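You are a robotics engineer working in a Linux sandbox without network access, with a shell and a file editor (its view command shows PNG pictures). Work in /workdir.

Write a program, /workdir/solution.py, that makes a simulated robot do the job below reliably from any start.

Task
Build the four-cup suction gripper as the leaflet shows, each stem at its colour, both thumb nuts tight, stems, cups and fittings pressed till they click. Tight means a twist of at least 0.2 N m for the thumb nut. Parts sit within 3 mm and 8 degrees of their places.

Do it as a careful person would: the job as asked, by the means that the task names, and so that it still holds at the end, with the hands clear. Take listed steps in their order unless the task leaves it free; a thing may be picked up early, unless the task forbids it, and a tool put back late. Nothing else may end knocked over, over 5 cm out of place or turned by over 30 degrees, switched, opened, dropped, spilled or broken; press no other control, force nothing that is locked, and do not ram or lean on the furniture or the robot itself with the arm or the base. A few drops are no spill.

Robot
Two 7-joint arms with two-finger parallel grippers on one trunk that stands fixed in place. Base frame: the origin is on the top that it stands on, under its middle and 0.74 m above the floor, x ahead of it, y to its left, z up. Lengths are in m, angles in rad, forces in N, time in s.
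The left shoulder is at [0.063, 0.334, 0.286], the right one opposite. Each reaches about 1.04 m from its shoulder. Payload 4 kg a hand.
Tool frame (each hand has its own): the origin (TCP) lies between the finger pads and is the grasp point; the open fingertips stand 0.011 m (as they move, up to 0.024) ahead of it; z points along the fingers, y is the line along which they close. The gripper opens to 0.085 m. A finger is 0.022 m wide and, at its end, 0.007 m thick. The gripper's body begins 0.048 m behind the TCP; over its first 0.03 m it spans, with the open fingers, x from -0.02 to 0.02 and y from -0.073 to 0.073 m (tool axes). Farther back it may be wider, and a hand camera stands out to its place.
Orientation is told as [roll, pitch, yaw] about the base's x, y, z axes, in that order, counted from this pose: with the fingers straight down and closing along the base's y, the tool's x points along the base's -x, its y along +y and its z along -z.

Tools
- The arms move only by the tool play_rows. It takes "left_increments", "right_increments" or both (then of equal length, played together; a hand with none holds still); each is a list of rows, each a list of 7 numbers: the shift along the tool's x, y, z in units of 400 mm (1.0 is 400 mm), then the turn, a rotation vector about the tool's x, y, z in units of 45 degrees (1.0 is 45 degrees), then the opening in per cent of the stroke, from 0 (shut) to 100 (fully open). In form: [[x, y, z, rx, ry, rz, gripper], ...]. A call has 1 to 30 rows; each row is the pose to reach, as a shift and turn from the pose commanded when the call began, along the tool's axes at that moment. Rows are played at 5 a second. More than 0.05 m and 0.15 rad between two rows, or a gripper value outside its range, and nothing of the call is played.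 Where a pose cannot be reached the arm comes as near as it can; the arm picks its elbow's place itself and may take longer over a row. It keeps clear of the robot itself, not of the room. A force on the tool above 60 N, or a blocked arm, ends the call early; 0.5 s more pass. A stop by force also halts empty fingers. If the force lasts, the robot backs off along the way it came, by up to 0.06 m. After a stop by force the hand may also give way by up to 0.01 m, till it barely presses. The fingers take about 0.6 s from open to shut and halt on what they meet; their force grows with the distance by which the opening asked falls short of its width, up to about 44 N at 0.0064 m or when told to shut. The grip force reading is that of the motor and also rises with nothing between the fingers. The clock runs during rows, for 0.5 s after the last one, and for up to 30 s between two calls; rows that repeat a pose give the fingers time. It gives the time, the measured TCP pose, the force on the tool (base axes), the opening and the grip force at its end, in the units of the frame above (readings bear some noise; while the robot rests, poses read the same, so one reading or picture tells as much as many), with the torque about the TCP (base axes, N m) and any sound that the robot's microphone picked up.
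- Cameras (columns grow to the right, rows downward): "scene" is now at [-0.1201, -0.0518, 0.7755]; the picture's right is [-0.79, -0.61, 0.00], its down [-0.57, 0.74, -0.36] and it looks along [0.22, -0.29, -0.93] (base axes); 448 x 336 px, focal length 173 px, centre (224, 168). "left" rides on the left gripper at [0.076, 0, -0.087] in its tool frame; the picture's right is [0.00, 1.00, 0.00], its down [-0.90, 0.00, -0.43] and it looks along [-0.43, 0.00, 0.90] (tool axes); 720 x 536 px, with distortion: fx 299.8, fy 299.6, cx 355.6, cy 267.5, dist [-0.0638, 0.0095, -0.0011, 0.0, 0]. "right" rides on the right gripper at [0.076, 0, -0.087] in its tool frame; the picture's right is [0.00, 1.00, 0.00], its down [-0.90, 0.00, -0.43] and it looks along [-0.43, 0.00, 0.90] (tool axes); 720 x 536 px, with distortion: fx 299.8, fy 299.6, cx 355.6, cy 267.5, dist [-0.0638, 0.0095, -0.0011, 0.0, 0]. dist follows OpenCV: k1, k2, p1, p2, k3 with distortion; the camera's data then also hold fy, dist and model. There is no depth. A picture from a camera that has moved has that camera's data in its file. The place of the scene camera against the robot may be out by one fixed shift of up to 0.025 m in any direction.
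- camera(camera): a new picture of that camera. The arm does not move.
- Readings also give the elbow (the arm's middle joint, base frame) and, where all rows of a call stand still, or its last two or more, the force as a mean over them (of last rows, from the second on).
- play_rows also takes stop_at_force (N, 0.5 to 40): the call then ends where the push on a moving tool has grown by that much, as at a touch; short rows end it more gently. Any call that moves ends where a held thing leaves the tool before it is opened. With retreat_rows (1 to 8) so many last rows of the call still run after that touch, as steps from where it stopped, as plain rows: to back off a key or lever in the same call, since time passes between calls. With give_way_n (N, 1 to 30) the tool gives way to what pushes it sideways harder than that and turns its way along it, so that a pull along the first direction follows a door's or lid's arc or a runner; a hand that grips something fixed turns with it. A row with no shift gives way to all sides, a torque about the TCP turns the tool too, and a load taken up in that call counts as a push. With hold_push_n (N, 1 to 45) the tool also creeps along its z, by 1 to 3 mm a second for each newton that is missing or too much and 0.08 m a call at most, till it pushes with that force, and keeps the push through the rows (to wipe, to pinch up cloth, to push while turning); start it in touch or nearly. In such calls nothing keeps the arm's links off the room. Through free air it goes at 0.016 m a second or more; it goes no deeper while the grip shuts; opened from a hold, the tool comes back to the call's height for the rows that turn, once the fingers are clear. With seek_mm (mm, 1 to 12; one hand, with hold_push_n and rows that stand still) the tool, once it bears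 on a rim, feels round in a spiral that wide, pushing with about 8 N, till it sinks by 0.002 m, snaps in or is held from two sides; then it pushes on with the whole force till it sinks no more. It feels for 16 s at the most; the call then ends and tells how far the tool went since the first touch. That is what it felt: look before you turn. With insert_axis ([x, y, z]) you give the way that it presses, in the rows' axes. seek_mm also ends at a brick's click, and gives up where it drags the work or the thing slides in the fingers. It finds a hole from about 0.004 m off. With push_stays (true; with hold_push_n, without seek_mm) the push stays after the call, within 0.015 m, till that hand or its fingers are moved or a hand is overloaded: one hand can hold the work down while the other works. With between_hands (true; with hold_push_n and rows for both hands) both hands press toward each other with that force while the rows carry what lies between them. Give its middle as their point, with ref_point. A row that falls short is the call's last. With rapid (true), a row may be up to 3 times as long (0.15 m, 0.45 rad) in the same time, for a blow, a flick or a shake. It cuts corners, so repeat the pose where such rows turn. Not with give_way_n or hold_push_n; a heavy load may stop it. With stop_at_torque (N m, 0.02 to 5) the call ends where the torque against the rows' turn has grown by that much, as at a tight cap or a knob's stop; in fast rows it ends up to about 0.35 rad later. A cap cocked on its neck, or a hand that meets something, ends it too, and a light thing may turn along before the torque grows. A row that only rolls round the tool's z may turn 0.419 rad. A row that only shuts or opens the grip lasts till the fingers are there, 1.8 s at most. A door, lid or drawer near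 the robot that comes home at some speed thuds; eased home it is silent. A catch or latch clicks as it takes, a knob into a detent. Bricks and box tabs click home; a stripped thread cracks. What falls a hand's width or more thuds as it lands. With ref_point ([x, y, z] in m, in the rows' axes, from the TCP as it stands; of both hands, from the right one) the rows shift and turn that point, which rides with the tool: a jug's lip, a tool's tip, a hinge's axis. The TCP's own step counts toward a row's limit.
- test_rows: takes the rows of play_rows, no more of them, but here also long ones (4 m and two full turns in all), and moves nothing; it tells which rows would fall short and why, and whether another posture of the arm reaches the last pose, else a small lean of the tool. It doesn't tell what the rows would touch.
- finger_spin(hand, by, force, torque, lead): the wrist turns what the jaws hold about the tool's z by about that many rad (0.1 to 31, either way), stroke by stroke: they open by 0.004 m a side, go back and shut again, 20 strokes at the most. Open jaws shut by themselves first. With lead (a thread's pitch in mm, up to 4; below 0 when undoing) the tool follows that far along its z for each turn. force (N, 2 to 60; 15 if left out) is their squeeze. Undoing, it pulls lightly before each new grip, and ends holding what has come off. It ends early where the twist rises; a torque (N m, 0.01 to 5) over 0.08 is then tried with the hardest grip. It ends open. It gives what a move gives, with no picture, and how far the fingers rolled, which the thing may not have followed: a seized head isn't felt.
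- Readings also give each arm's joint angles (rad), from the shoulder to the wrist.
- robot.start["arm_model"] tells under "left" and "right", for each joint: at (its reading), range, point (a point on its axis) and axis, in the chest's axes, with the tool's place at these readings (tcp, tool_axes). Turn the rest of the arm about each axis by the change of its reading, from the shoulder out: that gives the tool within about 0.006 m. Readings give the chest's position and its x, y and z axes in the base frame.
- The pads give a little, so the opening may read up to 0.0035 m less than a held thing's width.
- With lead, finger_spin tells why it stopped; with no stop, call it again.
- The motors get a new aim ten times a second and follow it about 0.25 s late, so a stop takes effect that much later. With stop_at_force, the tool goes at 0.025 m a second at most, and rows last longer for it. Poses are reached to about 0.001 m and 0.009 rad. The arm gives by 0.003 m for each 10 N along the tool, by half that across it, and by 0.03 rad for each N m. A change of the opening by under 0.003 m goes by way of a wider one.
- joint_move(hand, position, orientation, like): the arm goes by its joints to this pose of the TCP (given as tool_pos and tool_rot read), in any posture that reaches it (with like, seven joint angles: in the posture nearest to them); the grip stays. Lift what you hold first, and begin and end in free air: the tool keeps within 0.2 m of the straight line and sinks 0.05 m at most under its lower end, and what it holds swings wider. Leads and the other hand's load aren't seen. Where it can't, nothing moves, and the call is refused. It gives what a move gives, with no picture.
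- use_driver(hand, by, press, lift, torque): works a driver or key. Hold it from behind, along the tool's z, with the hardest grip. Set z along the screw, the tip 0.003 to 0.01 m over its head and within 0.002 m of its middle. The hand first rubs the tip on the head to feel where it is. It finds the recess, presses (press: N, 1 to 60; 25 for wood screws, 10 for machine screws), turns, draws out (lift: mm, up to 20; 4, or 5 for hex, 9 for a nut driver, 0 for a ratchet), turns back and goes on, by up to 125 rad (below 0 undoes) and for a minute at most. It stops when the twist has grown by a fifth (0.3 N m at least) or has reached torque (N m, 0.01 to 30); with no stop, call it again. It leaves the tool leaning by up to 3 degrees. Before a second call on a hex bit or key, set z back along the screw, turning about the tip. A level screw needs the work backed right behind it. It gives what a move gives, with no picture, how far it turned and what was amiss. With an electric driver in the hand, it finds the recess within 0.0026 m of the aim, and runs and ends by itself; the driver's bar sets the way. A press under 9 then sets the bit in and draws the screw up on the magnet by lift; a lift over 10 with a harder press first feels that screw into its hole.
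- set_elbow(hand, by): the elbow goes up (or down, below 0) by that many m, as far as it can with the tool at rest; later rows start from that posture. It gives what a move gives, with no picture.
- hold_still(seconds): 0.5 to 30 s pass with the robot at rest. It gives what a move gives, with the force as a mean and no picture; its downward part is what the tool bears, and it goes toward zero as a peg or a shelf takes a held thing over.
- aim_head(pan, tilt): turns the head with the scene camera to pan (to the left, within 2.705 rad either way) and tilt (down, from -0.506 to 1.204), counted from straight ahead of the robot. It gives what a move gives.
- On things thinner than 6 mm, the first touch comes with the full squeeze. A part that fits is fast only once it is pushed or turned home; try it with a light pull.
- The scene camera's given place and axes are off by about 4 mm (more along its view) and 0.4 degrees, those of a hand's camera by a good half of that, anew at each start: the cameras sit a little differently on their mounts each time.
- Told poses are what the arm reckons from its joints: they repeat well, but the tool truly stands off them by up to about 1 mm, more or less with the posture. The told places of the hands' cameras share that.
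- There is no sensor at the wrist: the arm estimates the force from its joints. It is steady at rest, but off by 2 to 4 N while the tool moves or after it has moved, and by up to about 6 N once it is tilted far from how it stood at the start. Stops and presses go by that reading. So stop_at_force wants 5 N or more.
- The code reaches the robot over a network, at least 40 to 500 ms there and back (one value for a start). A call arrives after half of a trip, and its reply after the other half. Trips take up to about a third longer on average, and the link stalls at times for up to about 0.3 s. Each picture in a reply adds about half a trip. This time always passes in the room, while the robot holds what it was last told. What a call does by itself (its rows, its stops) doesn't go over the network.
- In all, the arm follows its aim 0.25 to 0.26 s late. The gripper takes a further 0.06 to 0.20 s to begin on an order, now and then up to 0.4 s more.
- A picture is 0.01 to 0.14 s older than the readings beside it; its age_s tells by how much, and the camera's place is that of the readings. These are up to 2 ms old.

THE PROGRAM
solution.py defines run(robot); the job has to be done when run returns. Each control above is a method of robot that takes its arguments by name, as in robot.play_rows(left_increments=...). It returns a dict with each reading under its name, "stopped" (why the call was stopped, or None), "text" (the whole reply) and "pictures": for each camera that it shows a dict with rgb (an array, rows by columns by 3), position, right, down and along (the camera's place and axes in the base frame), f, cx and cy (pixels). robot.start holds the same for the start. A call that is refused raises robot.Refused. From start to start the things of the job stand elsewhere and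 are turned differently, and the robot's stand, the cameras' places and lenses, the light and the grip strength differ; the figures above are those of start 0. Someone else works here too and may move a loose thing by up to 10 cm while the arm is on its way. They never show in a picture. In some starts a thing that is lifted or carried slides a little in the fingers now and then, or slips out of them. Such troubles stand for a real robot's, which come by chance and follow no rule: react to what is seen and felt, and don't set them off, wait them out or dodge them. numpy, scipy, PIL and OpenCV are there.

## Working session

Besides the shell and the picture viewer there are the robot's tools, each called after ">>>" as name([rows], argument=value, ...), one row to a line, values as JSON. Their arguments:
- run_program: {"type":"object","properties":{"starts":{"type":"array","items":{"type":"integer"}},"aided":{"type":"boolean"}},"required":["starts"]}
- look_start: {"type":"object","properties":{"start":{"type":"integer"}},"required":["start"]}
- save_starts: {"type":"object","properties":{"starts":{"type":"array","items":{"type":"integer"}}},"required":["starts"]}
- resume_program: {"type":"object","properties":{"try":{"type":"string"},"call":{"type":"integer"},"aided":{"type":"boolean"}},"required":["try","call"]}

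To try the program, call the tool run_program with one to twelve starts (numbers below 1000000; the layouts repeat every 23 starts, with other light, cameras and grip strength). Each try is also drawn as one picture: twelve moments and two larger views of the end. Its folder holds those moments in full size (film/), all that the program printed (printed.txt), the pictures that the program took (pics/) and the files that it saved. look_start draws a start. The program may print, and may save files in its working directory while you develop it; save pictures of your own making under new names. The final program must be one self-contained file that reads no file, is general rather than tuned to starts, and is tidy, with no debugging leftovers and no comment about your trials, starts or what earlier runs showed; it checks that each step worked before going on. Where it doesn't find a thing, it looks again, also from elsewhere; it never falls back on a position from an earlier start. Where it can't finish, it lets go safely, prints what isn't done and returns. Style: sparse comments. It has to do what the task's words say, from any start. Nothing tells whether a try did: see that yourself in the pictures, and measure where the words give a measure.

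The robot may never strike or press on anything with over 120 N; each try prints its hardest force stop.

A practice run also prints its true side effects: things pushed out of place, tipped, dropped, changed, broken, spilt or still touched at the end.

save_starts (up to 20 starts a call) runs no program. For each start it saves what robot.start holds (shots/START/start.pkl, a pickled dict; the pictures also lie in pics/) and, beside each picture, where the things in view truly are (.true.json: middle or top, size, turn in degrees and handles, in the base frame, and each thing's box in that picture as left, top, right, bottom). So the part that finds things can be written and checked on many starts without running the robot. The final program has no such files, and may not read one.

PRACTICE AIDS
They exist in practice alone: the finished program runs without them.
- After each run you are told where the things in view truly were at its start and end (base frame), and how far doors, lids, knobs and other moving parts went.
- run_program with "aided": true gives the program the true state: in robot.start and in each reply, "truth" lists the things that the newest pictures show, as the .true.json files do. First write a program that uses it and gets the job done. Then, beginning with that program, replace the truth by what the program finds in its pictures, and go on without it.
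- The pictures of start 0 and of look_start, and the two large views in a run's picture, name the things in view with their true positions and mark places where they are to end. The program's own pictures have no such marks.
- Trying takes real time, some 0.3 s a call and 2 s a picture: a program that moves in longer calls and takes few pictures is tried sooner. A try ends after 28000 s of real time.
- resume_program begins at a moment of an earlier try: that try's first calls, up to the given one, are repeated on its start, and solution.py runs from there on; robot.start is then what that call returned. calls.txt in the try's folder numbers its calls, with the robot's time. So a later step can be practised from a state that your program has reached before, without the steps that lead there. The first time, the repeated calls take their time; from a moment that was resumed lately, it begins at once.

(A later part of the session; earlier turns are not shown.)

```bash
cd /workdir; cat > /tmp/a.py <<'E'
import json,glob,pickle,os
for s in range(23):
    if not os.path.exists(f'shots/{s}'): continue
    seen={}
    for f in glob.glob(f'shots/{s}/pics/*.true.json'):
        for t in json.load(open(f))['things']:
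            seen[(t['name'],tuple(t['centre']))]=t
    d=pickle.load(open(f'shots/{s}/start.pkl','rb'))
    print('== start',s,d['left_tool_pos'],d['right_tool_pos'],d.get('head pan, tilt'),d['chest position'],d['pictures']['scene']['position'])
    for k in sorted(seen):
        t=seen[k]
        if s in (1,2) or t['name'] in ('gripper body','parts board','port plate','gasket','vacuum sensor') or ('stem' not in t['name'] and t['name'] not in('filter plug','thumb nut','bellows cup','hose coupler','brass silencer')):
            print('  ',{a:b for a,b in t.items() if a!='box'})
E
python3 /tmp/a.py
```

```text
== start 0 [0.5427, -0.0243, 0.3278] [0.3625, -0.5112, 0.3398] [-0.915, 1.201] [0.0, 0.0001, 0.2858] [-0.1201 -0.0518  0.7755]
   {'name': 'gasket', 'centre': [0.196, -0.62, 0.022], 'size': [0.228, 0.052, 0.004], 'yaw': 90.0, 'tilt': 0, 'foot_top_z': [0.02, 0.024]}
   {'name': 'gripper body', 'centre': [0.189, -0.304, 0.03], 'size': [0.284, 0.104, 0.061], 'yaw': 86.0, 'tilt': 0, 'foot_top_z': [0.0, 0.061]}
   {'name': 'parts board', 'centre': [0.202, -0.62, 0.01], 'size': [0.26, 0.24, 0.02], 'yaw': 90.0, 'tilt': 0, 'foot_top_z': [0.0, 0.02]}
   {'name': 'port plate', 'centre': [0.114, -0.62, 0.025], 'size': [0.228, 0.052, 0.01], 'yaw': 90.0, 'tilt': 0, 'foot_top_z': [0.02, 0.03]}
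   {'name': 'vacuum sensor', 'centre': [0.268, -0.004, 0.029], 'size': [0.021, 0.021, 0.035], 'yaw': 86.0, 'tilt': 0, 'foot_top_z': [0.011, 0.046]}
== start 1 [0.3724, -0.0565, 0.2627] [0.2074, -0.7819, 0.2528] None [-0.0, 0.0, 0.2858] [ 0.5161 -0.4103  1.0358]
   {'name': 'blue cup stem', 'centre': [0.118, -0.035, 0.038], 'size': [0.016, 0.016, 0.053], 'yaw': 86.0, 'tilt': 0, 'foot_top_z': [0.011, 0.064]}
   {'name': 'brass silencer', 'centre': [0.269, 0.055, 0.033], 'size': [0.017, 0.018, 0.043], 'yaw': 86.0, 'tilt': 0, 'foot_top_z': [0.011, 0.054]}
   {'name': 'filter plug', 'centre': [0.228, -0.727, 0.015], 'size': [0.018, 0.018, 0.014], 'yaw': -93.0, 'tilt': 0, 'foot_top_z': [0.008, 0.022]}
   {'name': 'filter plug', 'centre': [0.241, -0.517, 0.015], 'size': [0.018, 0.018, 0.014], 'yaw': -93.0, 'tilt': 0, 'foot_top_z': [0.008, 0.022]}
   {'name': 'filter plug', 'centre': [0.273, -0.699, 0.015], 'size': [0.018, 0.018, 0.014], 'yaw': -93.0, 'tilt': 0, 'foot_top_z': [0.008, 0.022]}
   {'name': 'filter plug', 'centre': [0.282, -0.549, 0.015], 'size': [0.018, 0.018, 0.014], 'yaw': -93.0, 'tilt': 0, 'foot_top_z': [0.008, 0.022]}
   {'name': 'gasket', 'centre': [0.184, -0.619, 0.022], 'size': [0.228, 0.052, 0.004], 'yaw': 87.0, 'tilt': 0, 'foot_top_z': [0.02, 0.024]}
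   {'name': 'green cup stem', 'centre': [0.126, 0.084, 0.038], 'size': [0.016, 0.016, 0.053], 'yaw': 86.0, 'tilt': 0, 'foot_top_z': [0.011, 0.064]}
   {'name': 'gripper body', 'centre': [0.203, -0.313, 0.03], 'size': [0.284, 0.104, 0.061], 'yaw': 97.0, 'tilt': 0, 'foot_top_z': [0.0, 0.061]}
   {'name': 'hose coupler', 'centre': [0.26, -0.085, 0.031], 'size': [0.017, 0.018, 0.04], 'yaw': 86.0, 'tilt': 0, 'foot_top_z': [0.011, 0.051]}
   {'name': 'port plate', 'centre': [0.102, -0.614, 0.025], 'size': [0.228, 0.052, 0.01], 'yaw': 87.0, 'tilt': 0, 'foot_top_z': [0.02, 0.03]}
   {'name': 'red cup stem', 'centre': [0.122, 0.024, 0.038], 'size': [0.016, 0.016, 0.053], 'yaw': 86.0, 'tilt': 0, 'foot_top_z': [0.011, 0.064]}
   {'name': 'thumb nut', 'centre': [0.234, -0.652, 0.016], 'size': [0.026, 0.024, 0.015], 'yaw': -93.0, 'tilt': 0, 'foot_top_z': [0.008, 0.023]}
   {'name': 'thumb nut', 'centre': [0.237, -0.592, 0.016], 'size': [0.026, 0.024, 0.015], 'yaw': -93.0, 'tilt': 0, 'foot_top_z': [0.008, 0.023]}
   {'name': 'vacuum sensor', 'centre': [0.264, -0.015, 0.029], 'size': [0.021, 0.021, 0.035], 'yaw': 86.0, 'tilt': 0, 'foot_top_z': [0.011, 0.046]}
   {'name': 'yellow cup stem', 'centre': [0.114, -0.095, 0.038], 'size': [0.016, 0.016, 0.053], 'yaw': 86.0, 'tilt': 0, 'foot_top_z': [0.011, 0.064]}
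== start 2 [0.4539, -0.0741, 0.3512] [0.4036, -0.6068, 0.2558] None [-0.0, 0.0001, 0.2858] [ 0.5459 -0.4269  1.3726]
   {'name': 'blue cup stem', 'centre': [0.123, -0.023, 0.038], 'size': [0.016, 0.016, 0.053], 'yaw': 86.0, 'tilt': 0, 'foot_top_z': [0.011, 0.064]}
   {'name': 'brass silencer', 'centre': [0.274, 0.067, 0.033], 'size': [0.017, 0.018, 0.043], 'yaw': 86.0, 'tilt': 0, 'foot_top_z': [0.011, 0.054]}
   {'name': 'filter plug', 'centre': [0.242, -0.721, 0.015], 'size': [0.018, 0.018, 0.014], 'yaw': -92.0, 'tilt': 0, 'foot_top_z': [0.008, 0.022]}
   {'name': 'filter plug', 'centre': [0.249, -0.512, 0.015], 'size': [0.018, 0.018, 0.014], 'yaw': -92.0, 'tilt': 0, 'foot_top_z': [0.008, 0.022]}
   {'name': 'filter plug', 'centre': [0.286, -0.693, 0.015], 'size': [0.018, 0.018, 0.014], 'yaw': -92.0, 'tilt': 0, 'foot_top_z': [0.008, 0.022]}
   {'name': 'filter plug', 'centre': [0.291, -0.543, 0.015], 'size': [0.018, 0.018, 0.014], 'yaw': -92.0, 'tilt': 0, 'foot_top_z': [0.008, 0.022]}
   {'name': 'gasket', 'centre': [0.195, -0.615, 0.022], 'size': [0.228, 0.052, 0.004], 'yaw': 88.0, 'tilt': 0, 'foot_top_z': [0.02, 0.024]}
   {'name': 'green cup stem', 'centre': [0.131, 0.097, 0.038], 'size': [0.016, 0.016, 0.053], 'yaw': 86.0, 'tilt': 0, 'foot_top_z': [0.011, 0.064]}
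   {'name': 'gripper body', 'centre': [0.183, -0.319, 0.03], 'size': [0.284, 0.104, 0.061], 'yaw': 87.0, 'tilt': 0, 'foot_top_z': [0.0, 0.061]}
   {'name': 'hose coupler', 'centre': [0.264, -0.073, 0.031], 'size': [0.017, 0.018, 0.04], 'yaw': 86.0, 'tilt': 0, 'foot_top_z': [0.011, 0.051]}
   {'name': 'port plate', 'centre': [0.113, -0.612, 0.025], 'size': [0.228, 0.052, 0.01], 'yaw': 88.0, 'tilt': 0, 'foot_top_z': [0.02, 0.03]}
   {'name': 'red cup stem', 'centre': [0.127, 0.037, 0.038], 'size': [0.016, 0.016, 0.053], 'yaw': 86.0, 'tilt': 0, 'foot_top_z': [0.011, 0.064]}
   {'name': 'thumb nut', 'centre': [0.246, -0.646, 0.016], 'size': [0.026, 0.024, 0.015], 'yaw': -92.0, 'tilt': 0, 'foot_top_z': [0.008, 0.023]}
   {'name': 'thumb nut', 'centre': [0.248, -0.587, 0.016], 'size': [0.026, 0.024, 0.015], 'yaw': -92.0, 'tilt': 0, 'foot_top_z': [0.008, 0.023]}
   {'name': 'vacuum sensor', 'centre': [0.269, -0.003, 0.029], 'size': [0.021, 0.021, 0.035], 'yaw': 86.0, 'tilt': 0, 'foot_top_z': [0.011, 0.046]}
   {'name': 'yellow cup stem', 'centre': [0.118, -0.082, 0.038], 'size': [0.016, 0.016, 0.053], 'yaw': 86.0, 'tilt': 0, 'foot_top_z': [0.011, 0.064]}
== start 3 [0.5396, -0.0611, 0.3008] [0.4328, -0.556, 0.338] None [0.0001, 0.0001, 0.2859] [ 0.9213 -0.7893  1.0888]
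   {'name': 'gasket', 'centre': [0.192, -0.615, 0.022], 'size': [0.228, 0.052, 0.004], 'yaw': 87.0, 'tilt': 0, 'foot_top_z': [0.02, 0.024]}
   {'name': 'gripper body', 'centre': [0.218, -0.291, 0.03], 'size': [0.284, 0.104, 0.061], 'yaw': 93.0, 'tilt': 0, 'foot_top_z': [0.0, 0.061]}
   {'name': 'port plate', 'centre': [0.11, -0.611, 0.025], 'size': [0.228, 0.052, 0.01], 'yaw': 87.0, 'tilt': 0, 'foot_top_z': [0.02, 0.03]}
   {'name': 'vacuum sensor', 'centre': [0.267, 0.0, 0.029], 'size': [0.021, 0.021, 0.035], 'yaw': 90.0, 'tilt': 0, 'foot_top_z': [0.011, 0.046]}
== start 4 [0.5417, -0.0445, 0.3262] [0.415, -0.6281, 0.3172] [-0.702, 1.042] [0.0, 0.0002, 0.2857] [-0.0987 -0.0518  0.7871]
   {'name': 'gasket', 'centre': [0.196, -0.62, 0.022], 'size': [0.228, 0.052, 0.004], 'yaw': 90.0, 'tilt': 0, 'foot_top_z': [0.02, 0.024]}
   {'name': 'gripper body', 'centre': [0.187, -0.316, 0.03], 'size': [0.284, 0.104, 0.061], 'yaw': 94.0, 'tilt': 0, 'foot_top_z': [0.0, 0.061]}
   {'name': 'port plate', 'centre': [0.114, -0.62, 0.025], 'size': [0.228, 0.052, 0.01], 'yaw': 90.0, 'tilt': 0, 'foot_top_z': [0.02, 0.03]}
   {'name': 'vacuum sensor', 'centre': [0.267, -0.003, 0.029], 'size': [0.021, 0.021, 0.035], 'yaw': 91.0, 'tilt': 0, 'foot_top_z': [0.011, 0.046]}
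== start 5 [0.4535, -0.077, 0.3575] [0.1706, -0.6625, 0.3522] None [-0.0001, 0.0002, 0.2858] [ 0.7959 -0.8152  0.6648]
   {'name': 'gasket', 'centre': [0.196, -0.62, 0.022], 'size': [0.228, 0.052, 0.004], 'yaw': 90.0, 'tilt': 0, 'foot_top_z': [0.02, 0.024]}
   {'name': 'gripper body', 'centre': [0.209, -0.324, 0.03], 'size': [0.284, 0.104, 0.061], 'yaw': 94.0, 'tilt': 0, 'foot_top_z': [0.0, 0.061]}
   {'name': 'port plate', 'centre': [0.114, -0.62, 0.025], 'size': [0.228, 0.052, 0.01], 'yaw': 90.0, 'tilt': 0, 'foot_top_z': [0.02, 0.03]}
   {'name': 'vacuum sensor', 'centre': [0.262, -0.001, 0.029], 'size': [0.021, 0.021, 0.035], 'yaw': 84.0, 'tilt': 0, 'foot_top_z': [0.011, 0.046]}
== start 6 [0.5435, -0.0105, 0.2945] [0.2077, -0.7811, 0.2615] None [-0.0001, 0.0001, 0.2858] [ 0.5504 -0.3523  1.0349]
   {'name': 'gasket', 'centre': [0.196, -0.62, 0.022], 'size': [0.228, 0.052, 0.004], 'yaw': 90.0, 'tilt': 0, 'foot_top_z': [0.02, 0.024]}
   {'name': 'gripper body', 'centre': [0.216, -0.317, 0.03], 'size': [0.284, 0.104, 0.061], 'yaw': 71.0, 'tilt': 0, 'foot_top_z': [0.0, 0.061]}
   {'name': 'port plate', 'centre': [0.114, -0.62, 0.025], 'size': [0.228, 0.052, 0.01], 'yaw': 90.0, 'tilt': 0, 'foot_top_z': [0.02, 0.03]}
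   {'name': 'vacuum sensor', 'centre': [0.274, -0.011, 0.029], 'size': [0.021, 0.021, 0.035], 'yaw': 90.0, 'tilt': 0, 'foot_top_z': [0.011, 0.046]}
== start 7 [0.3763, -0.0071, 0.3455] [0.209, -0.7815, 0.2608] [-0.951, 1.201] [-0.0, -0.0, 0.286] [-0.122  -0.0532  0.7755]
   {'name': 'gasket', 'centre': [0.196, -0.62, 0.022], 'size': [0.228, 0.052, 0.004], 'yaw': 90.0, 'tilt': 0, 'foot_top_z': [0.02, 0.024]}
   {'name': 'gripper body', 'centre': [0.188, -0.321, 0.03], 'size': [0.284, 0.104, 0.061], 'yaw': 88.0, 'tilt': 0, 'foot_top_z': [0.0, 0.061]}
   {'name': 'port plate', 'centre': [0.114, -0.62, 0.025], 'size': [0.228, 0.052, 0.01], 'yaw': 90.0, 'tilt': 0, 'foot_top_z': [0.02, 0.03]}
   {'name': 'vacuum sensor', 'centre': [0.267, 0.0, 0.029], 'size': [0.021, 0.021, 0.035], 'yaw': 90.0, 'tilt': 0, 'foot_top_z': [0.011, 0.046]}
== start 8 [0.5377, -0.0776, 0.3269] [0.4461, -0.6062, 0.2692] [-0.716, 1.173] [-0.0001, -0.0002, 0.2859] [-0.1085 -0.0446  0.7773]
   {'name': 'gasket', 'centre': [0.196, -0.62, 0.022], 'size': [0.228, 0.052, 0.004], 'yaw': 90.0, 'tilt': 0, 'foot_top_z': [0.02, 0.024]}
   {'name': 'gripper body', 'centre': [0.208, -0.311, 0.03], 'size': [0.284, 0.104, 0.061], 'yaw': 99.0, 'tilt': 0, 'foot_top_z': [0.0, 0.061]}
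   {'name': 'port plate', 'centre': [0.114, -0.62, 0.025], 'size': [0.228, 0.052, 0.01], 'yaw': 90.0, 'tilt': 0, 'foot_top_z': [0.02, 0.03]}
   {'name': 'vacuum sensor', 'centre': [0.267, 0.0, 0.029], 'size': [0.021, 0.021, 0.035], 'yaw': 90.0, 'tilt': 0, 'foot_top_z': [0.011, 0.046]}
== start 9 [0.3694, -0.071, 0.3499] [0.3731, -0.5484, 0.3356] [-0.607, 1.14] [0.0001, -0.0, 0.2855] [-0.1015 -0.0407  0.7797]
   {'name': 'gasket', 'centre': [0.182, -0.615, 0.022], 'size': [0.228, 0.052, 0.004], 'yaw': 85.0, 'tilt': 0, 'foot_top_z': [0.02, 0.024]}
   {'name': 'gripper body', 'centre': [0.216, -0.304, 0.03], 'size': [0.284, 0.104, 0.061], 'yaw': 76.0, 'tilt': 0, 'foot_top_z': [0.0, 0.061]}
   {'name': 'port plate', 'centre': [0.1, -0.608, 0.025], 'size': [0.228, 0.052, 0.01], 'yaw': 85.0, 'tilt': 0, 'foot_top_z': [0.02, 0.03]}
   {'name': 'vacuum sensor', 'centre': [0.267, 0.0, 0.029], 'size': [0.021, 0.021, 0.035], 'yaw': 90.0, 'tilt': 0, 'foot_top_z': [0.011, 0.046]}
== start 10 [0.5423, -0.0402, 0.2822] [0.4353, -0.6055, 0.3088] None [0.0, 0.0, 0.2859] [ 0.6739 -0.5019  1.3282]
   {'name': 'gasket', 'centre': [0.196, -0.62, 0.022], 'size': [0.228, 0.052, 0.004], 'yaw': 90.0, 'tilt': 0, 'foot_top_z': [0.02, 0.024]}
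   {'name': 'gripper body', 'centre': [0.22, -0.304, 0.03], 'size': [0.284, 0.104, 0.061], 'yaw': 86.0, 'tilt': 0, 'foot_top_z': [0.0, 0.061]}
   {'name': 'port plate', 'centre': [0.114, -0.62, 0.025], 'size': [0.228, 0.052, 0.01], 'yaw': 90.0, 'tilt': 0, 'foot_top_z': [0.02, 0.03]}
   {'name': 'vacuum sensor', 'centre': [0.267, 0.0, 0.029], 'size': [0.021, 0.021, 0.035], 'yaw': 90.0, 'tilt': 0, 'foot_top_z': [0.011, 0.046]}
== start 11 [0.3753, -0.0284, 0.3486] [0.4078, -0.5705, 0.3296] [-0.639, 1.152] [-0.0001, 0.0001, 0.2856] [-0.1037 -0.0418  0.7788]
   {'name': 'gasket', 'centre': [0.172, -0.616, 0.022], 'size': [0.228, 0.052, 0.004], 'yaw': 88.0, 'tilt': 0, 'foot_top_z': [0.02, 0.024]}
   {'name': 'gripper body', 'centre': [0.22, -0.296, 0.03], 'size': [0.284, 0.104, 0.061], 'yaw': 89.0, 'tilt': 0, 'foot_top_z': [0.0, 0.061]}
   {'name': 'port plate', 'centre': [0.09, -0.613, 0.025], 'size': [0.228, 0.052, 0.01], 'yaw': 88.0, 'tilt': 0, 'foot_top_z': [0.02, 0.03]}
   {'name': 'vacuum sensor', 'centre': [0.267, 0.0, 0.029], 'size': [0.021, 0.021, 0.035], 'yaw': 90.0, 'tilt': 0, 'foot_top_z': [0.011, 0.046]}
== start 12 [0.5429, -0.0102, 0.2821] [0.4259, -0.6204, 0.253] [-0.789, 1.129] [0.0, 0.0002, 0.2857] [-0.1091 -0.0512  0.7804]
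   {'name': 'gasket', 'centre': [0.196, -0.62, 0.022], 'size': [0.228, 0.052, 0.004], 'yaw': 90.0, 'tilt': 0, 'foot_top_z': [0.02, 0.024]}
   {'name': 'gripper body', 'centre': [0.183, -0.298, 0.03], 'size': [0.284, 0.104, 0.061], 'yaw': 95.0, 'tilt': 0, 'foot_top_z': [0.0, 0.061]}
   {'name': 'port plate', 'centre': [0.114, -0.62, 0.025], 'size': [0.228, 0.052, 0.01], 'yaw': 90.0, 'tilt': 0, 'foot_top_z': [0.02, 0.03]}
   {'name': 'vacuum sensor', 'centre': [0.269, 0.015, 0.029], 'size': [0.021, 0.021, 0.035], 'yaw': 95.0, 'tilt': 0, 'foot_top_z': [0.011, 0.046]}
== start 13 [0.3753, -0.0221, 0.2606] [0.3638, -0.5591, 0.3545] None [0.0001, -0.0001, 0.2858] [ 0.529  -0.3281  1.0221]
   {'name': 'gasket', 'centre': [0.188, -0.617, 0.022], 'size': [0.228, 0.052, 0.004], 'yaw': 92.0, 'tilt': 0, 'foot_top_z': [0.02, 0.024]}
   {'name': 'gripper body', 'centre': [0.211, -0.315, 0.03], 'size': [0.284, 0.104, 0.061], 'yaw': 99.0, 'tilt': 0, 'foot_top_z': [0.0, 0.061]}
   {'name': 'port plate', 'centre': [0.106, -0.62, 0.025], 'size': [0.228, 0.052, 0.01], 'yaw': 92.0, 'tilt': 0, 'foot_top_z': [0.02, 0.03]}
   {'name': 'vacuum sensor', 'centre': [0.269, 0.011, 0.029], 'size': [0.021, 0.021, 0.035], 'yaw': 90.0, 'tilt': 0, 'foot_top_z': [0.011, 0.046]}
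== start 14 [0.5807, -0.0601, 0.2554] [0.3955, -0.6029, 0.3283] [-0.829, 1.201] [-0.0001, -0.0001, 0.2858] [-0.1158 -0.0482  0.7755]
   {'name': 'gasket', 'centre': [0.196, -0.62, 0.022], 'size': [0.228, 0.052, 0.004], 'yaw': 90.0, 'tilt': 0, 'foot_top_z': [0.02, 0.024]}
   {'name': 'gripper body', 'centre': [0.194, -0.322, 0.03], 'size': [0.284, 0.104, 0.061], 'yaw': 100.0, 'tilt': 0, 'foot_top_z': [0.0, 0.061]}
   {'name': 'parts board', 'centre': [0.202, -0.62, 0.01], 'size': [0.26, 0.24, 0.02], 'yaw': 90.0, 'tilt': 0, 'foot_top_z': [0.0, 0.02]}
   {'name': 'port plate', 'centre': [0.114, -0.62, 0.025], 'size': [0.228, 0.052, 0.01], 'yaw': 90.0, 'tilt': 0, 'foot_top_z': [0.02, 0.03]}
== start 15 [0.3691, -0.074, 0.342] [0.398, -0.5718, 0.3265] [-0.586, 1.157] [-0.0001, -0.0001, 0.2858] [-0.1019 -0.0386  0.7785]
   {'name': 'gasket', 'centre': [0.19, -0.616, 0.022], 'size': [0.228, 0.052, 0.004], 'yaw': 89.0, 'tilt': 0, 'foot_top_z': [0.02, 0.024]}
   {'name': 'gripper body', 'centre': [0.215, -0.313, 0.03], 'size': [0.284, 0.104, 0.061], 'yaw': 87.0, 'tilt': 0, 'foot_top_z': [0.0, 0.061]}
   {'name': 'port plate', 'centre': [0.108, -0.615, 0.025], 'size': [0.228, 0.052, 0.01], 'yaw': 89.0, 'tilt': 0, 'foot_top_z': [0.02, 0.03]}
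   {'name': 'vacuum sensor', 'centre': [0.271, 0.0, 0.029], 'size': [0.021, 0.021, 0.035], 'yaw': 92.0, 'tilt': 0, 'foot_top_z': [0.011, 0.046]}
== start 16 [0.3749, -0.0278, 0.2551] [0.4128, -0.5433, 0.3104] [-0.686, 1.171] [-0.0003, 0.0001, 0.2857] [-0.1073 -0.0432  0.7775]
   {'name': 'gasket', 'centre': [0.177, -0.616, 0.022], 'size': [0.228, 0.052, 0.004], 'yaw': 88.0, 'tilt': 0, 'foot_top_z': [0.02, 0.024]}
   {'name': 'gripper body', 'centre': [0.184, -0.297, 0.03], 'size': [0.284, 0.104, 0.061], 'yaw': 94.0, 'tilt': 0, 'foot_top_z': [0.0, 0.061]}
   {'name': 'port plate', 'centre': [0.095, -0.612, 0.025], 'size': [0.228, 0.052, 0.01], 'yaw': 88.0, 'tilt': 0, 'foot_top_z': [0.02, 0.03]}
   {'name': 'vacuum sensor', 'centre': [0.267, 0.0, 0.029], 'size': [0.021, 0.021, 0.035], 'yaw': 90.0, 'tilt': 0, 'foot_top_z': [0.011, 0.046]}
== start 17 [0.5434, -0.0002, 0.3411] [0.3843, -0.4841, 0.3539] None [-0.0001, -0.0001, 0.2857] [ 0.5521 -0.4049  1.3865]
   {'name': 'gasket', 'centre': [0.196, -0.62, 0.022], 'size': [0.228, 0.052, 0.004], 'yaw': 90.0, 'tilt': 0, 'foot_top_z': [0.02, 0.024]}
   {'name': 'gripper body', 'centre': [0.213, -0.32, 0.03], 'size': [0.284, 0.104, 0.061], 'yaw': 102.0, 'tilt': 0, 'foot_top_z': [0.0, 0.061]}
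   {'name': 'port plate', 'centre': [0.114, -0.62, 0.025], 'size': [0.228, 0.052, 0.01], 'yaw': 90.0, 'tilt': 0, 'foot_top_z': [0.02, 0.03]}
   {'name': 'vacuum sensor', 'centre': [0.273, 0.004, 0.029], 'size': [0.021, 0.021, 0.035], 'yaw': 94.0, 'tilt': 0, 'foot_top_z': [0.011, 0.046]}
== start 18 [0.5369, -0.0813, 0.2958] [0.3481, -0.4905, 0.3568] [-0.75, 1.152] [-0.0001, -0.0001, 0.2858] [-0.1088 -0.0477  0.7788]
   {'name': 'gasket', 'centre': [0.194, -0.614, 0.022], 'size': [0.228, 0.052, 0.004], 'yaw': 87.0, 'tilt': 0, 'foot_top_z': [0.02, 0.024]}
   {'name': 'gripper body', 'centre': [0.213, -0.296, 0.03], 'size': [0.284, 0.104, 0.061], 'yaw': 96.0, 'tilt': 0, 'foot_top_z': [0.0, 0.061]}
   {'name': 'port plate', 'centre': [0.112, -0.609, 0.025], 'size': [0.228, 0.052, 0.01], 'yaw': 87.0, 'tilt': 0, 'foot_top_z': [0.02, 0.03]}
   {'name': 'vacuum sensor', 'centre': [0.276, 0.001, 0.029], 'size': [0.021, 0.021, 0.035], 'yaw': 85.0, 'tilt': 0, 'foot_top_z': [0.011, 0.046]}
== start 19 [0.3762, -0.0151, 0.2597] [0.4084, -0.4753, 0.292] None [0.0001, -0.0, 0.2858] [0.8889 0.255  0.3798]
   {'name': 'gasket', 'centre': [0.196, -0.62, 0.022], 'size': [0.228, 0.052, 0.004], 'yaw': 90.0, 'tilt': 0, 'foot_top_z': [0.02, 0.024]}
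   {'name': 'gripper body', 'centre': [0.196, -0.297, 0.03], 'size': [0.284, 0.104, 0.061], 'yaw': 95.0, 'tilt': 0, 'foot_top_z': [0.0, 0.061]}
   {'name': 'port plate', 'centre': [0.114, -0.62, 0.025], 'size': [0.228, 0.052, 0.01], 'yaw': 90.0, 'tilt': 0, 'foot_top_z': [0.02, 0.03]}
   {'name': 'vacuum sensor', 'centre': [0.271, 0.014, 0.029], 'size': [0.021, 0.021, 0.035], 'yaw': 95.0, 'tilt': 0, 'foot_top_z': [0.011, 0.046]}
== start 20 [0.5425, -0.0284, 0.2965] [0.2933, -0.4572, 0.3554] None [-0.0, -0.0, 0.2857] [ 0.5213 -0.8435  0.8331]
   {'name': 'gasket', 'centre': [0.169, -0.612, 0.022], 'size': [0.228, 0.052, 0.004], 'yaw': 84.0, 'tilt': 0, 'foot_top_z': [0.02, 0.024]}
   {'name': 'gripper body', 'centre': [0.197, -0.295, 0.03], 'size': [0.284, 0.104, 0.061], 'yaw': 81.0, 'tilt': 0, 'foot_top_z': [0.0, 0.061]}
   {'name': 'port plate', 'centre': [0.087, -0.603, 0.025], 'size': [0.228, 0.052, 0.01], 'yaw': 84.0, 'tilt': 0, 'foot_top_z': [0.02, 0.03]}
   {'name': 'vacuum sensor', 'centre': [0.267, 0.0, 0.029], 'size': [0.021, 0.021, 0.035], 'yaw': 90.0, 'tilt': 0, 'foot_top_z': [0.011, 0.046]}
== start 21 [0.5433, -0.0138, 0.287] [0.4516, -0.569, 0.3143] None [0.0, 0.0, 0.2859] [ 0.6322 -0.3902  1.3733]
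   {'name': 'gasket', 'centre': [0.196, -0.62, 0.022], 'size': [0.228, 0.052, 0.004], 'yaw': 90.0, 'tilt': 0, 'foot_top_z': [0.02, 0.024]}
   {'name': 'gripper body', 'centre': [0.2, -0.301, 0.03], 'size': [0.284, 0.104, 0.061], 'yaw': 90.0, 'tilt': 0, 'foot_top_z': [0.0, 0.061]}
   {'name': 'port plate', 'centre': [0.114, -0.62, 0.025], 'size': [0.228, 0.052, 0.01], 'yaw': 90.0, 'tilt': 0, 'foot_top_z': [0.02, 0.03]}
   {'name': 'vacuum sensor', 'centre': [0.274, 0.001, 0.029], 'size': [0.021, 0.021, 0.035], 'yaw': 93.0, 'tilt': 0, 'foot_top_z': [0.011, 0.046]}
== start 22 [0.4512, -0.0872, 0.2741] [0.3781, -0.5322, 0.3522] None [0.0001, 0.0001, 0.2858] [ 0.5583 -0.3195  1.0042]
   {'name': 'gasket', 'centre': [0.196, -0.62, 0.022], 'size': [0.228, 0.052, 0.004], 'yaw': 90.0, 'tilt': 0, 'foot_top_z': [0.02, 0.024]}
   {'name': 'gripper body', 'centre': [0.196, -0.318, 0.03], 'size': [0.284, 0.104, 0.061], 'yaw': 101.0, 'tilt': 0, 'foot_top_z': [0.0, 0.061]}
   {'name': 'port plate', 'centre': [0.114, -0.62, 0.025], 'size': [0.228, 0.052, 0.01], 'yaw': 90.0, 'tilt': 0, 'foot_top_z': [0.02, 0.03]}
   {'name': 'vacuum sensor', 'centre': [0.267, 0.0, 0.029], 'size': [0.021, 0.021, 0.035], 'yaw': 90.0, 'tilt': 0, 'foot_top_z': [0.011, 0.046]}
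```

```bash
cd /workdir; python3 -c "
from PIL import Image
ims=[Image.open(f'shots/{s}/pics/000_scene.png') for s in (0,1,3,5,19,20)]
W=Image.new('RGB',(448*3*3//2,336*2*3//2))
for i,m in enumerate(ims):
    print(m.size)
    W.paste(m.resize((672,504),Image.LANCZOS),((i%3)*672,(i//3)*504))
W.save('/tmp/m.png')
"
```

```text
(448, 336)
(448, 336)
(448, 336)
(448, 336)
(448, 336)
(448, 336)
```

View /tmp/m.png

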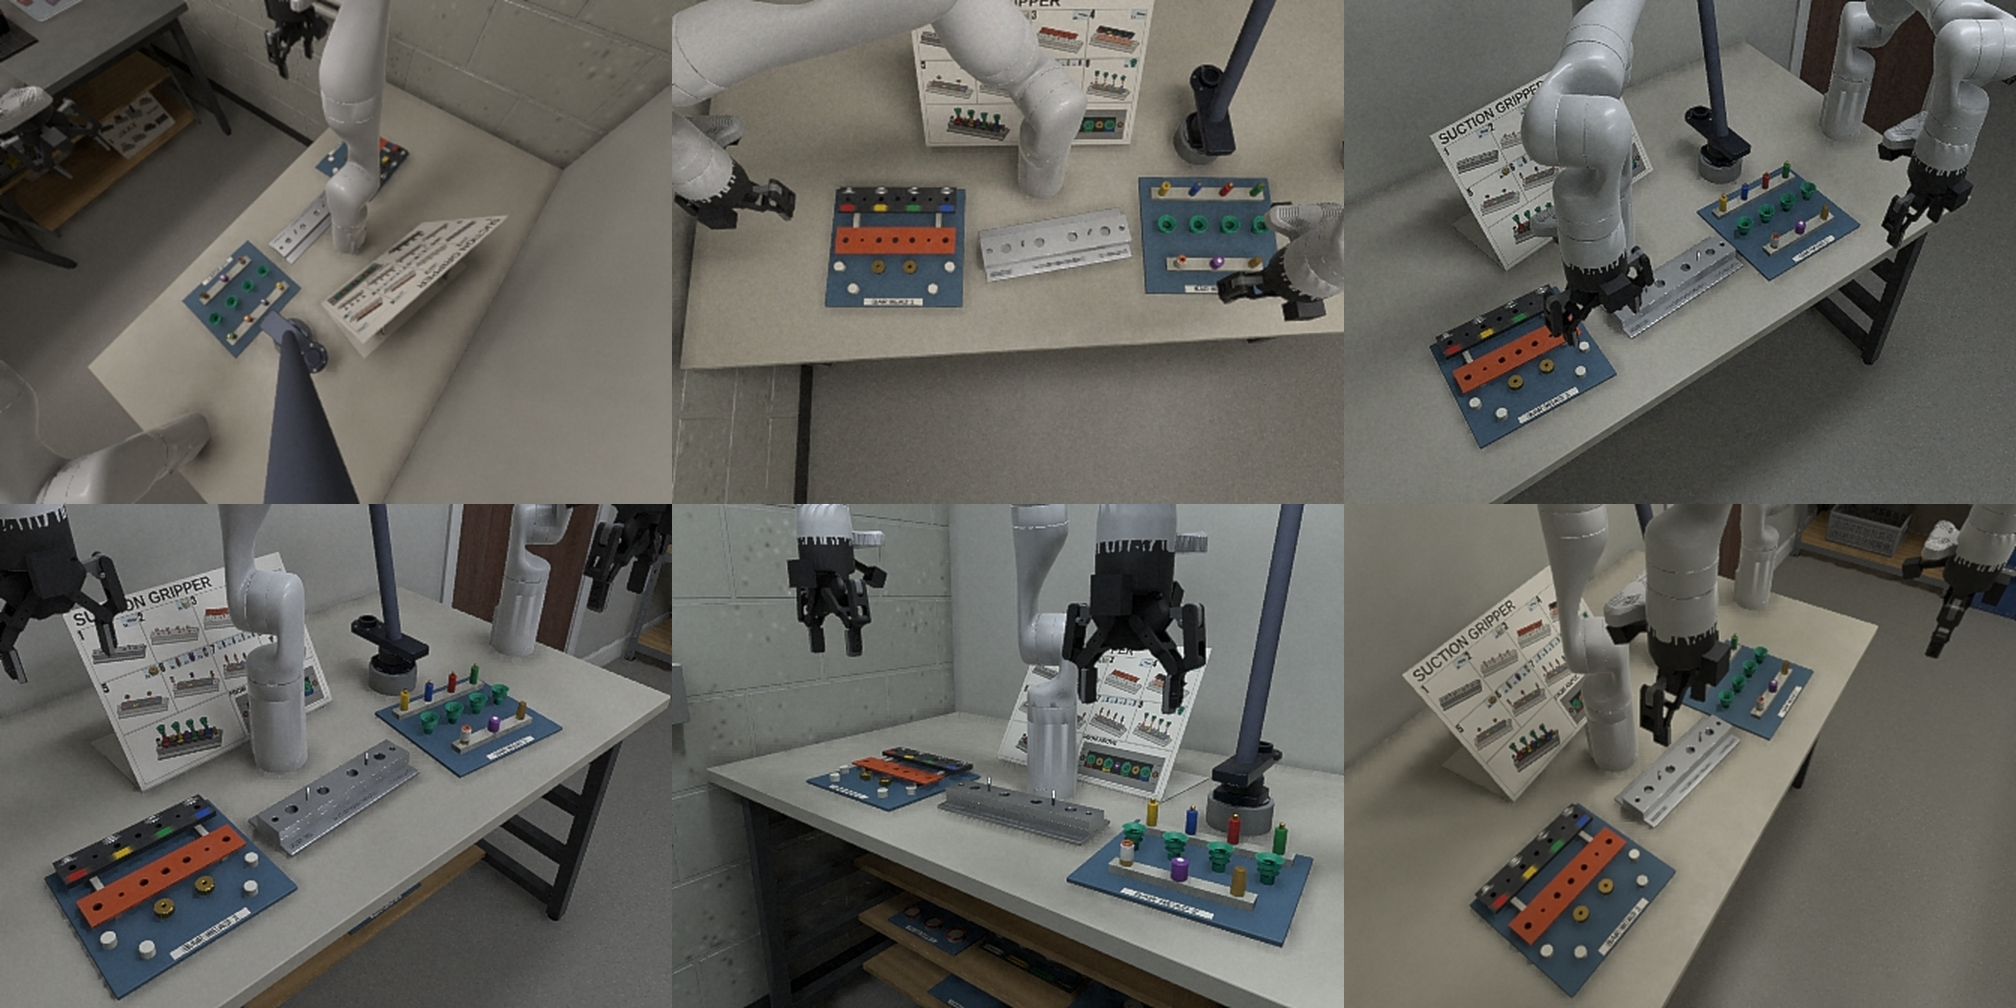

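```bash
cd /workdir; cat > /tmp/a.py <<'E'
import json,numpy as np
c=json.load(open('shots/1/pics/000_scene.json'));print(c)
def hit(c,u,v,z):
    d=np.array(c['along'])+np.array(c['right'])*(u-c['cx'])/c['f']+np.array(c['down'])*(v-c['cy'])/c['f']
    p=np.array(c['position']);return p+d*(z-p[2])/d[2]
for u,v in [(927-672,147),(1135-672,143),(1205-672,150),(1043-672,180),(682-672,365),(1340-672,330)]:
    print(hit(c,u/1.5,v/1.5,0))
E
python3 /tmp/a.py
cat > solution.py <<'E'
import numpy as np, os, sys, pickle
from scipy.spatial.transform import Rotation as Rot
R0=np.diag([-1.,1,-1])
def rmat(rpy): return Rot.from_euler('xyz',rpy).as_matrix()@R0
def rpy(R): return Rot.from_matrix(R@R0).as_euler('xyz')
def run(robot):
    print(os.getcwd(), os.listdir('.'), os.path.exists('/workdir/shots'), sys.version)
    print([m for m in dir(robot) if not m.startswith('_')])
    st={'r':robot.start}
    def go(h,p,R,g=100):
        r=st['r']; p0=np.array(r[h+'_tool_pos']); Rc=rmat(r[h+'_tool_rot'])
        d=Rc.T@(np.array(p)-p0); w=Rot.from_matrix(Rc.T@R).as_rotvec()
        n=int(max(np.linalg.norm(d)/0.04,np.linalg.norm(w)/0.13))+1
        rows=[list(d*k/n/0.4)+list(w*k/n/(np.pi/4))+[g] for k in range(1,n+1)]
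        r=robot.play_rows(**{h+'_increments':rows}); st['r']=r
        print(r['text']); print(list(r.keys()), list(r['pictures'].keys()))
    go('right',[0.2,-0.62,0.25],rmat([0,0,0]))
    go('right',[0.05,-0.6,0.2],rmat([0,1.25,-0.5]))
    r=robot.camera(camera='right'); print(r['text'], list(r.keys()))
    go('right',[0.0,-0.53,0.25],rmat([0,1.25,-0.4]))
    go('right',[0.05,-0.6,0.2],rmat([0,1.25,-0.5]))
    go('right',[0.25,-0.62,0.15],rmat([0,0,0]))
    go('left',[0.25,-0.1,0.25],rmat([0,0,0]))
    go('left',[0.1,-0.15,0.17],rmat([0,1.2,0.3]))
    go('left',[0.25,-0.1,0.25],rmat([0,0,0]))
    go('left',[0.24,0,0.15],rmat([0,0,0]))
    print(robot.test_rows(left_increments=[[0,-1,0,0,0,0,100]]))
E
```

```text
{'position': [0.5161, -0.4103, 1.0358], 'right': [0.0535, 0.9986, 0.0], 'down': [0.9552, -0.0512, -0.2915], 'along': [-0.291, 0.0156, -0.9566], 'f': 362.0, 'cx': 224.0, 'cy': 168.0, 'age_s': 0.03}
[-0.04042714 -0.55235419  0.        ]
[-0.02623716 -0.1110813   0.        ]
[-0.00191316  0.03476838  0.        ]
[ 0.04871347 -0.31240636  0.        ]
[ 0.38949452 -1.01571799  0.        ]
[0.39049551 0.23164096 0.        ]
```

>>> run_program(starts=[1], aided=true)

```text
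start 1: the program ran to its end; ended at 18 s after 11 calls; force stops 0; side effects: none; picture: runs/004_start1/film.png
truly, at the start (base frame, m): gripper body middle [0.203, -0.313, 0.03], turned 97.0 degrees; filter plug middle [0.228, -0.727, 0.015], turned -93.0 degrees; filter plug middle [0.273, -0.699, 0.015], turned -93.0 degrees; filter plug middle [0.282, -0.549, 0.015], turned -93.0 degrees; filter plug middle [0.241, -0.517, 0.015], turned -93.0 degrees; gasket middle [0.184, -0.619, 0.022], turned 87.0 degrees; port plate middle [0.102, -0.614, 0.025], turned 87.0 degrees; thumb nut middle [0.234, -0.652, 0.016], turned -93.0 degrees; thumb nut middle [0.237, -0.592, 0.016], turned -93.0 degrees; hose coupler middle [0.26, -0.085, 0.031], turned 86.0 degrees; vacuum sensor middle [0.264, -0.015, 0.029], turned 86.0 degrees; brass silencer middle [0.269, 0.055, 0.033], turned 86.0 degrees; red cup stem middle [0.122, 0.024, 0.038], turned 86.0 degrees; yellow cup stem middle [0.114, -0.095, 0.038], turned 86.0 degrees; green cup stem middle [0.126, 0.084, 0.038], turned 86.0 degrees; blue cup stem middle [0.118, -0.035, 0.038], turned 86.0 degrees
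truly, at the end (base frame, m): gripper body middle [0.203, -0.313, 0.03], turned 97.0 degrees; filter plug middle [0.228, -0.727, 0.015], turned -93.0 degrees; filter plug middle [0.273, -0.699, 0.015], turned -93.0 degrees; filter plug middle [0.282, -0.549, 0.015], turned -93.0 degrees; filter plug middle [0.241, -0.517, 0.015], turned -93.0 degrees; gasket middle [0.184, -0.619, 0.022], turned 87.0 degrees; port plate middle [0.102, -0.614, 0.025], turned 87.0 degrees; thumb nut middle [0.234, -0.652, 0.016], turned -93.0 degrees; thumb nut middle [0.237, -0.592, 0.016], turned -93.0 degrees; hose coupler middle [0.26, -0.085, 0.031], turned 86.0 degrees; vacuum sensor middle [0.264, -0.015, 0.029], turned 86.0 degrees; brass silencer middle [0.269, 0.055, 0.033], turned 86.0 degrees; red cup stem middle [0.122, 0.024, 0.038], turned 86.0 degrees; yellow cup stem middle [0.114, -0.095, 0.038], turned 86.0 degrees; green cup stem middle [0.126, 0.084, 0.038], turned 86.0 degrees; blue cup stem middle [0.118, -0.035, 0.038], turned 86.0 degrees
houlder); short by 0.037 m and 0.0 rad; no clear posture reaches the last pose from here; it does with the tool turned by [-0.524, 0.0, 0.0] rad about the base axes)', 'truth': [{'name': 'gripper body', 'centre': [0.203, -0.313, 0.03], 'size': [0.284, 0.104, 0.061], 'yaw': 97.0, 'tilt': 0, 'foot_top_z': [0.0, 0.061]}, {'name': 'filter plug', 'centre': [0.228, -0.727, 0.015], 'size': [0.018, 0.018, 0.014], 'yaw': -93.0, 'tilt': 0, 'foot_top_z': [0.008, 0.022]}, {'name': 'filter plug', 'centre': [0.273, -0.699, 0.015], 'size': [0.018, 0.018, 0.014], 'yaw': -93.0, 'tilt': 0, 'foot_top_z': [0.008, 0.022]}, {'name': 'filter plug', 'centre': [0.282, -0.549, 0.015], 'size': [0.018, 0.018, 0.014], 'yaw': -93.0, 'tilt': 0, 'foot_top_z':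 [0.008, 0.022]}, {'name': 'filter plug', 'centre': [0.241, -0.517, 0.015], 'size': [0.018, 0.018, 0.014], 'yaw': -93.0, 'tilt': 0, 'foot_top_z': [0.008, 0.022]}, {'name': 'gasket', 'centre': [0.184, -0.619, 0.022], 'size': [0.228, 0.052, 0.004], 'yaw': 87.0, 'tilt': 0, 'foot_top_z': [0.02, 0.024]}, {'name': 'port plate', 'centre': [0.102, -0.614, 0.025], 'size': [0.228, 0.052, 0.01], 'yaw': 87.0, 'tilt': 0, 'foot_top_z': [0.02, 0.03]}, {'name': 'thumb nut', 'centre': [0.234, -0.652, 0.016], 'size': [0.026, 0.024, 0.015], 'yaw': -93.0, 'tilt': 0, 'foot_top_z': [0.008, 0.023]}, {'name': 'thumb nut', 'centre': [0.237, -0.592, 0.016], 'size': [0.026, 0.024, 0.015], 'yaw': -93.0, 'tilt': 0, 'foot_top_z': [0.008, 0.023]}, {'name': 'hose coupler', 'centre': [0.26, -0.085, 0.031], 'size': [0.017, 0.018, 0.04], 'yaw': 86.0, 'tilt': 0, 'foot_top_z': [0.011, 0.051]}, {'name': 'vacuum sensor', 'centre': [0.264, -0.015, 0.029], 'size': [0.021, 0.021, 0.035], 'yaw': 86.0, 'tilt': 0, 'foot_top_z': [0.011, 0.046]}, {'name': 'brass silencer', 'centre': [0.269, 0.055, 0.033], 'size': [0.017, 0.018, 0.043], 'yaw': 86.0, 'tilt': 0, 'foot_top_z': [0.011, 0.054]}, {'name': 'red cup stem', 'centre': [0.122, 0.024, 0.038], 'size': [0.016, 0.016, 0.053], 'yaw': 86.0, 'tilt': 0, 'foot_top_z': [0.011, 0.064]}, {'name': 'yellow cup stem', 'centre': [0.114, -0.095, 0.038], 'size': [0.016, 0.016, 0.053], 'yaw': 86.0, 'tilt': 0, 'foot_top_z': [0.011, 0.064]}, {'name': 'green cup stem', 'centre': [0.126, 0.084, 0.038], 'size': [0.016, 0.016, 0.053], 'yaw': 86.0, 'tilt': 0, 'foot_top_z': [0.011, 0.064]}, {'name': 'blue cup stem', 'centre': [0.118, -0.035, 0.038], 'size': [0.016, 0.016, 0.053], 'yaw': 86.0, 'tilt': 0, 'foot_top_z': [0.011, 0.064]}], 'pictures': {}}
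```

```bash
cd /workdir/runs/004_start1; ls -R; cut -c1-700 printed.txt | head -120; cat calls.txt | cut -c1-300
```

```text
.:
calls.txt
film
film.png
pics
printed.txt
solution.py

./film:
00_0s.png
01_0s.png
02_6s.png
03_6s.png
04_6s.png
05_11s.png
06_11s.png
07_16s.png
08_16s.png
09_16s.png
10_18s.png
11_18s.png

./pics:
000_left.json
000_left.png
000_right.json
000_right.png
000_scene.json
000_scene.png
003_right.json
003_right.png
/workdir/runs/004_start1 ['.link', 'solution.py', 'printed.txt', 'pics'] True 3.13.15 (main, Aug  5 2026, 12:25:43) [GCC 15.3.0]
['Refused', 'start']
clock: 1.7
left_tool_pos: [0.3724, -0.0564, 0.2626]
left_tool_rot: [0.002, 0.0, 0.002]
left_ft_force: [0.3, 0.1, -0.4]
left_torque: [0.01, 0.08, 0.03]
left_opening: 0.0851
left_grip_force: 0.0
left_joint angles: [0.689, 0.508, -0.328, 1.36, 0.164, 1.302, 2.119]
left_elbow: [0.2199, 0.2062, 0.6551]
right_tool_pos: [0.1999, -0.6193, 0.25]
right_tool_rot: [-0.003, 0.0, 0.0]
right_ft_force: [1.6, -1.5, 0.8]
right_torque: [0.24, 0.12, -0.09]
right_opening: 0.0851
right_grip_force: 0.0
right_joint angles: [-0.801, 0.094, 0.354, 1.962, -0.037, 1.089, -1.97]
right_elbow: [0.085, -0.3641, 0.7049]
right joints allow a turn about the tool's z of: [1.047, -5.061]
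chest position: [-0.0, 0.0, 0.2858]
chest axes: [[1.0, 0.0, 0.0], [0.0, 1.0, 0.0], [0.0, 0.0, 1.0]]
['stopped', 'text', 'clock', 'left_tool_pos', 'left_tool_rot', 'left_ft_force', 'left_torque', 'left_opening', 'left_grip_force', 'left_joint angles', 'left_elbow', 'right_tool_pos', 'right_tool_rot', 'right_ft_force', 'right_torque', 'right_opening', 'right_grip_force', 'right_joint angles', 'right_elbow', "right joints allow a turn about the tool's z of", 'chest position', 'chest axes', 'truth', 'pictures'] []
clock: 4.5
left_tool_pos: [0.3724, -0.0565, 0.2628]
left_tool_rot: [0.0, -0.002, 0.002]
left_ft_force: [-0.4, 0.2, -0.7]
left_torque: [-0.01, -0.06, 0.07]
left_opening: 0.0851
left_grip_force: 0.0
left_joint angles: [0.689, 0.506, -0.328, 1.36, 0.164, 1.302, 2.119]
left_elbow: [0.2199, 0.2062, 0.6551]
right_tool_pos: [0.0505, -0.6007, 0.2003]
right_tool_rot: [-0.002, 1.255, -0.499]
right_ft_force: [1.7, -0.7, -1.1]
right_torque: [0.2, 0.04, 0.05]
right_opening: 0.0851
right_grip_force: 0.0
right_joint angles: [-0.723, 0.892, 0.485, 1.754, 0.353, 1.604, -2.574]
right_elbow: [0.3031, -0.5518, 0.5481]
right joints allow a turn about the tool's z of: [2.269, -6.283]
chest position: [-0.0, 0.0, 0.2858]
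chest axes: [[1.0, 0.0, 0.0], [0.0, 1.0, 0.0], [0.0, 0.0, 1.0]]
['stopped', 'text', 'clock', 'left_tool_pos', 'left_tool_rot', 'left_ft_force', 'left_torque', 'left_opening', 'left_grip_force', 'left_joint angles', 'left_elbow', 'right_tool_pos', 'right_tool_rot', 'right_ft_force', 'right_torque', 'right_opening', 'right_grip_force', 'right_joint angles', 'right_elbow', "right joints allow a turn about the tool's z of", 'chest position', 'chest axes', 'truth', 'pictures'] []
taken ['stopped', 'text', 'taken', 'truth', 'pictures']
clock: 5.8
left_tool_pos: [0.3724, -0.0565, 0.2626]
left_tool_rot: [0.002, 0.0, 0.002]
left_ft_force: [0.0, 0.0, -0.1]
left_torque: [0.12, 0.0, 0.01]
left_opening: 0.0851
left_grip_force: 0.0
left_joint angles: [0.689, 0.508, -0.328, 1.358, 0.164, 1.304, 2.119]
left_elbow: [0.22, 0.2051, 0.6549]
right_tool_pos: [-0.0011, -0.529, 0.25]
right_tool_rot: [0.009, 1.248, -0.396]
right_ft_force: [2.5, -0.6, -1.4]
right_torque: [0.17, 0.0, 0.2]
right_opening: 0.0851
right_grip_force: 0.2
right_joint angles: [-0.611, 0.654, 0.531, 2.094, 0.459, 1.484, -2.628]
right_elbow: [0.2679, -0.484, 0.6181]
right joints allow a turn about the tool's z of: [2.793, -6.283]
chest position: [-0.0, 0.0, 0.2858]
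chest axes: [[1.0, 0.0, 0.0], [0.0, 1.0, 0.0], [0.0, 0.0, 1.0]]
['stopped', 'text', 'clock', 'left_tool_pos', 'left_tool_rot', 'left_ft_force', 'left_torque', 'left_opening', 'left_grip_force', 'left_joint angles', 'left_elbow', 'right_tool_pos', 'right_tool_rot', 'right_ft_force', 'right_torque', 'right_opening', 'right_grip_force', 'right_joint angles', 'right_elbow', "right joints allow a turn about the tool's z of", 'chest position', 'chest axes', 'truth', 'pictures'] []
clock: 7.0
left_tool_pos: [0.3724, -0.0564, 0.2629]
left_tool_rot: [0.0, -0.002, 0.002]
left_ft_force: [0.5, -0.2, -0.6]
left_torque: [0.19, 0.06, 0.03]
left_opening: 0.0851
left_grip_force: 0.1
left_joint angles: [0.689, 0.506, -0.328, 1.36, 0.164, 1.302, 2.119]
left_elbow: [0.2201, 0.206, 0.6551]
right_tool_pos: [0.0514, -0.601, 0.199]
right_tool_rot: [0.002, 1.248, -0.498]
right_ft_force: [1.9, -1.3, -0.9]
right_torque: [0.14, 0.13, 0.09]
right_opening: 0.0851
right_grip_force: 0.0
right_joint angles: [-0.712, 0.894, 0.501, 1.752, 0.342, 1.597, -2.564]
right_elbow: [0.3057, -0.55, 0.547]
right joints allow a turn about the tool's z of: [2.269, -6.283]
chest position: [-0.0, 0.0, 0.2858]
chest axes: [[1.0, 0.0, 0.0], [0.0, 1.0, 0.0], [0.0, 0.0, 1.0]]
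['stopped', 'text', 'clock', 'left_tool_pos', 'left_tool_rot', 'left_ft_force', 'left_torque', 'left_opening', 'left_grip_force', 'left_joint angles', 'left_elbow', 'right_tool_pos', 'right_tool_rot', 'right_ft_force', 'right_torque', 'right_opening', 'right_grip_force', 'right_joint angles', 'right_elbow', "right joints allow a turn about the tool's z of", 'chest position', 'chest axes', 'truth', 'pictures'] []
clock: 9.7
left_tool_pos: [0.3724, -0.0564, 0.2627]
left_tool_rot: [0.0, 0.0, 0.002]
left_ft_force: [-0.1, 0.1, -0.2]
left_torque: [0.09, -0.07, 0.06]
left_opening: 0.0851
left_grip_force: 0.0
left_joint angles: [0.689, 0.506, -0.328, 1.36, 0.164, 1.302, 2.119]
left_elbow: [0.2201, 0.206, 0.6551]
right_tool_pos: [0.2494, -0.6194, 0.1503]
right_tool_rot: [0.001, 0.0, 0.002]
right_ft_force: [0.6, -0.8, -0.2]
right_torque: [0.17, 0.08, -0.13]
right_opening: 0.0851
right_grip_force: 0.0
right_joint angles: [-0.827, 0.309, 0.211, 2.073, -0.093, 0.77, -2.046]
right_elbow: [0.143, -0.4291, 0.6859]
right joints allow a turn about the tool's z of: [2.269, -6.283]
chest position: [-0.0, 0.0, 0.2858]
chest axes: [[1.0, 0.0, 0.0], [0.0, 1.0, 0.0], [0.0, 0.0, 1.0]]
['stopped', 'text', 'clock', 'left_tool_pos', 'left_tool_rot', 'left_ft_force', 'left_torque', 'left_opening', 'left_grip_force', 'left_joint angles', 'left_elbow', 'right_tool_pos', 'right_tool_rot', 'right_ft_force', 'right_torque', 'right_opening', 'right_grip_force', 'right_joint angles', 'right_elbow', "right joints allow a turn about the tool's z of", 'chest position', 'chest axes', 'truth', 'pictures'] []
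clock: 11.1
left_tool_pos: [0.2498, -0.0997, 0.2497]
left_tool_rot: [0.002, -0.003, 0.002]
left_ft_force: [1.5, 0.3, -1.7]
left_torque: [0.1, 0.19, 0.07]
left_opening: 0.0851
left_grip_force: 0.3
left_joint angles: [0.908, 0.461, -0.377, 1.487, 0.178, 1.229, 1.829]
left_elbow: [0.1779, 0.1881, 0.664]
right_tool_pos: [0.2495, -0.6194, 0.1507]
right_tool_rot: [0.001, -0.002, 0.0]
right_ft_force: [0.3, -0.9, 0.0]
1 1.7 s play_rows
2 4.5 s play_rows
3 4.6 s camera
4 5.8 s play_rows
5 7.0 s play_rows
6 9.7 s play_rows
7 11.1 s play_rows
8 13.7 s play_rows
9 16.4 s play_rows
10 17.9 s play_rows
11 18.0 s test_rows
```

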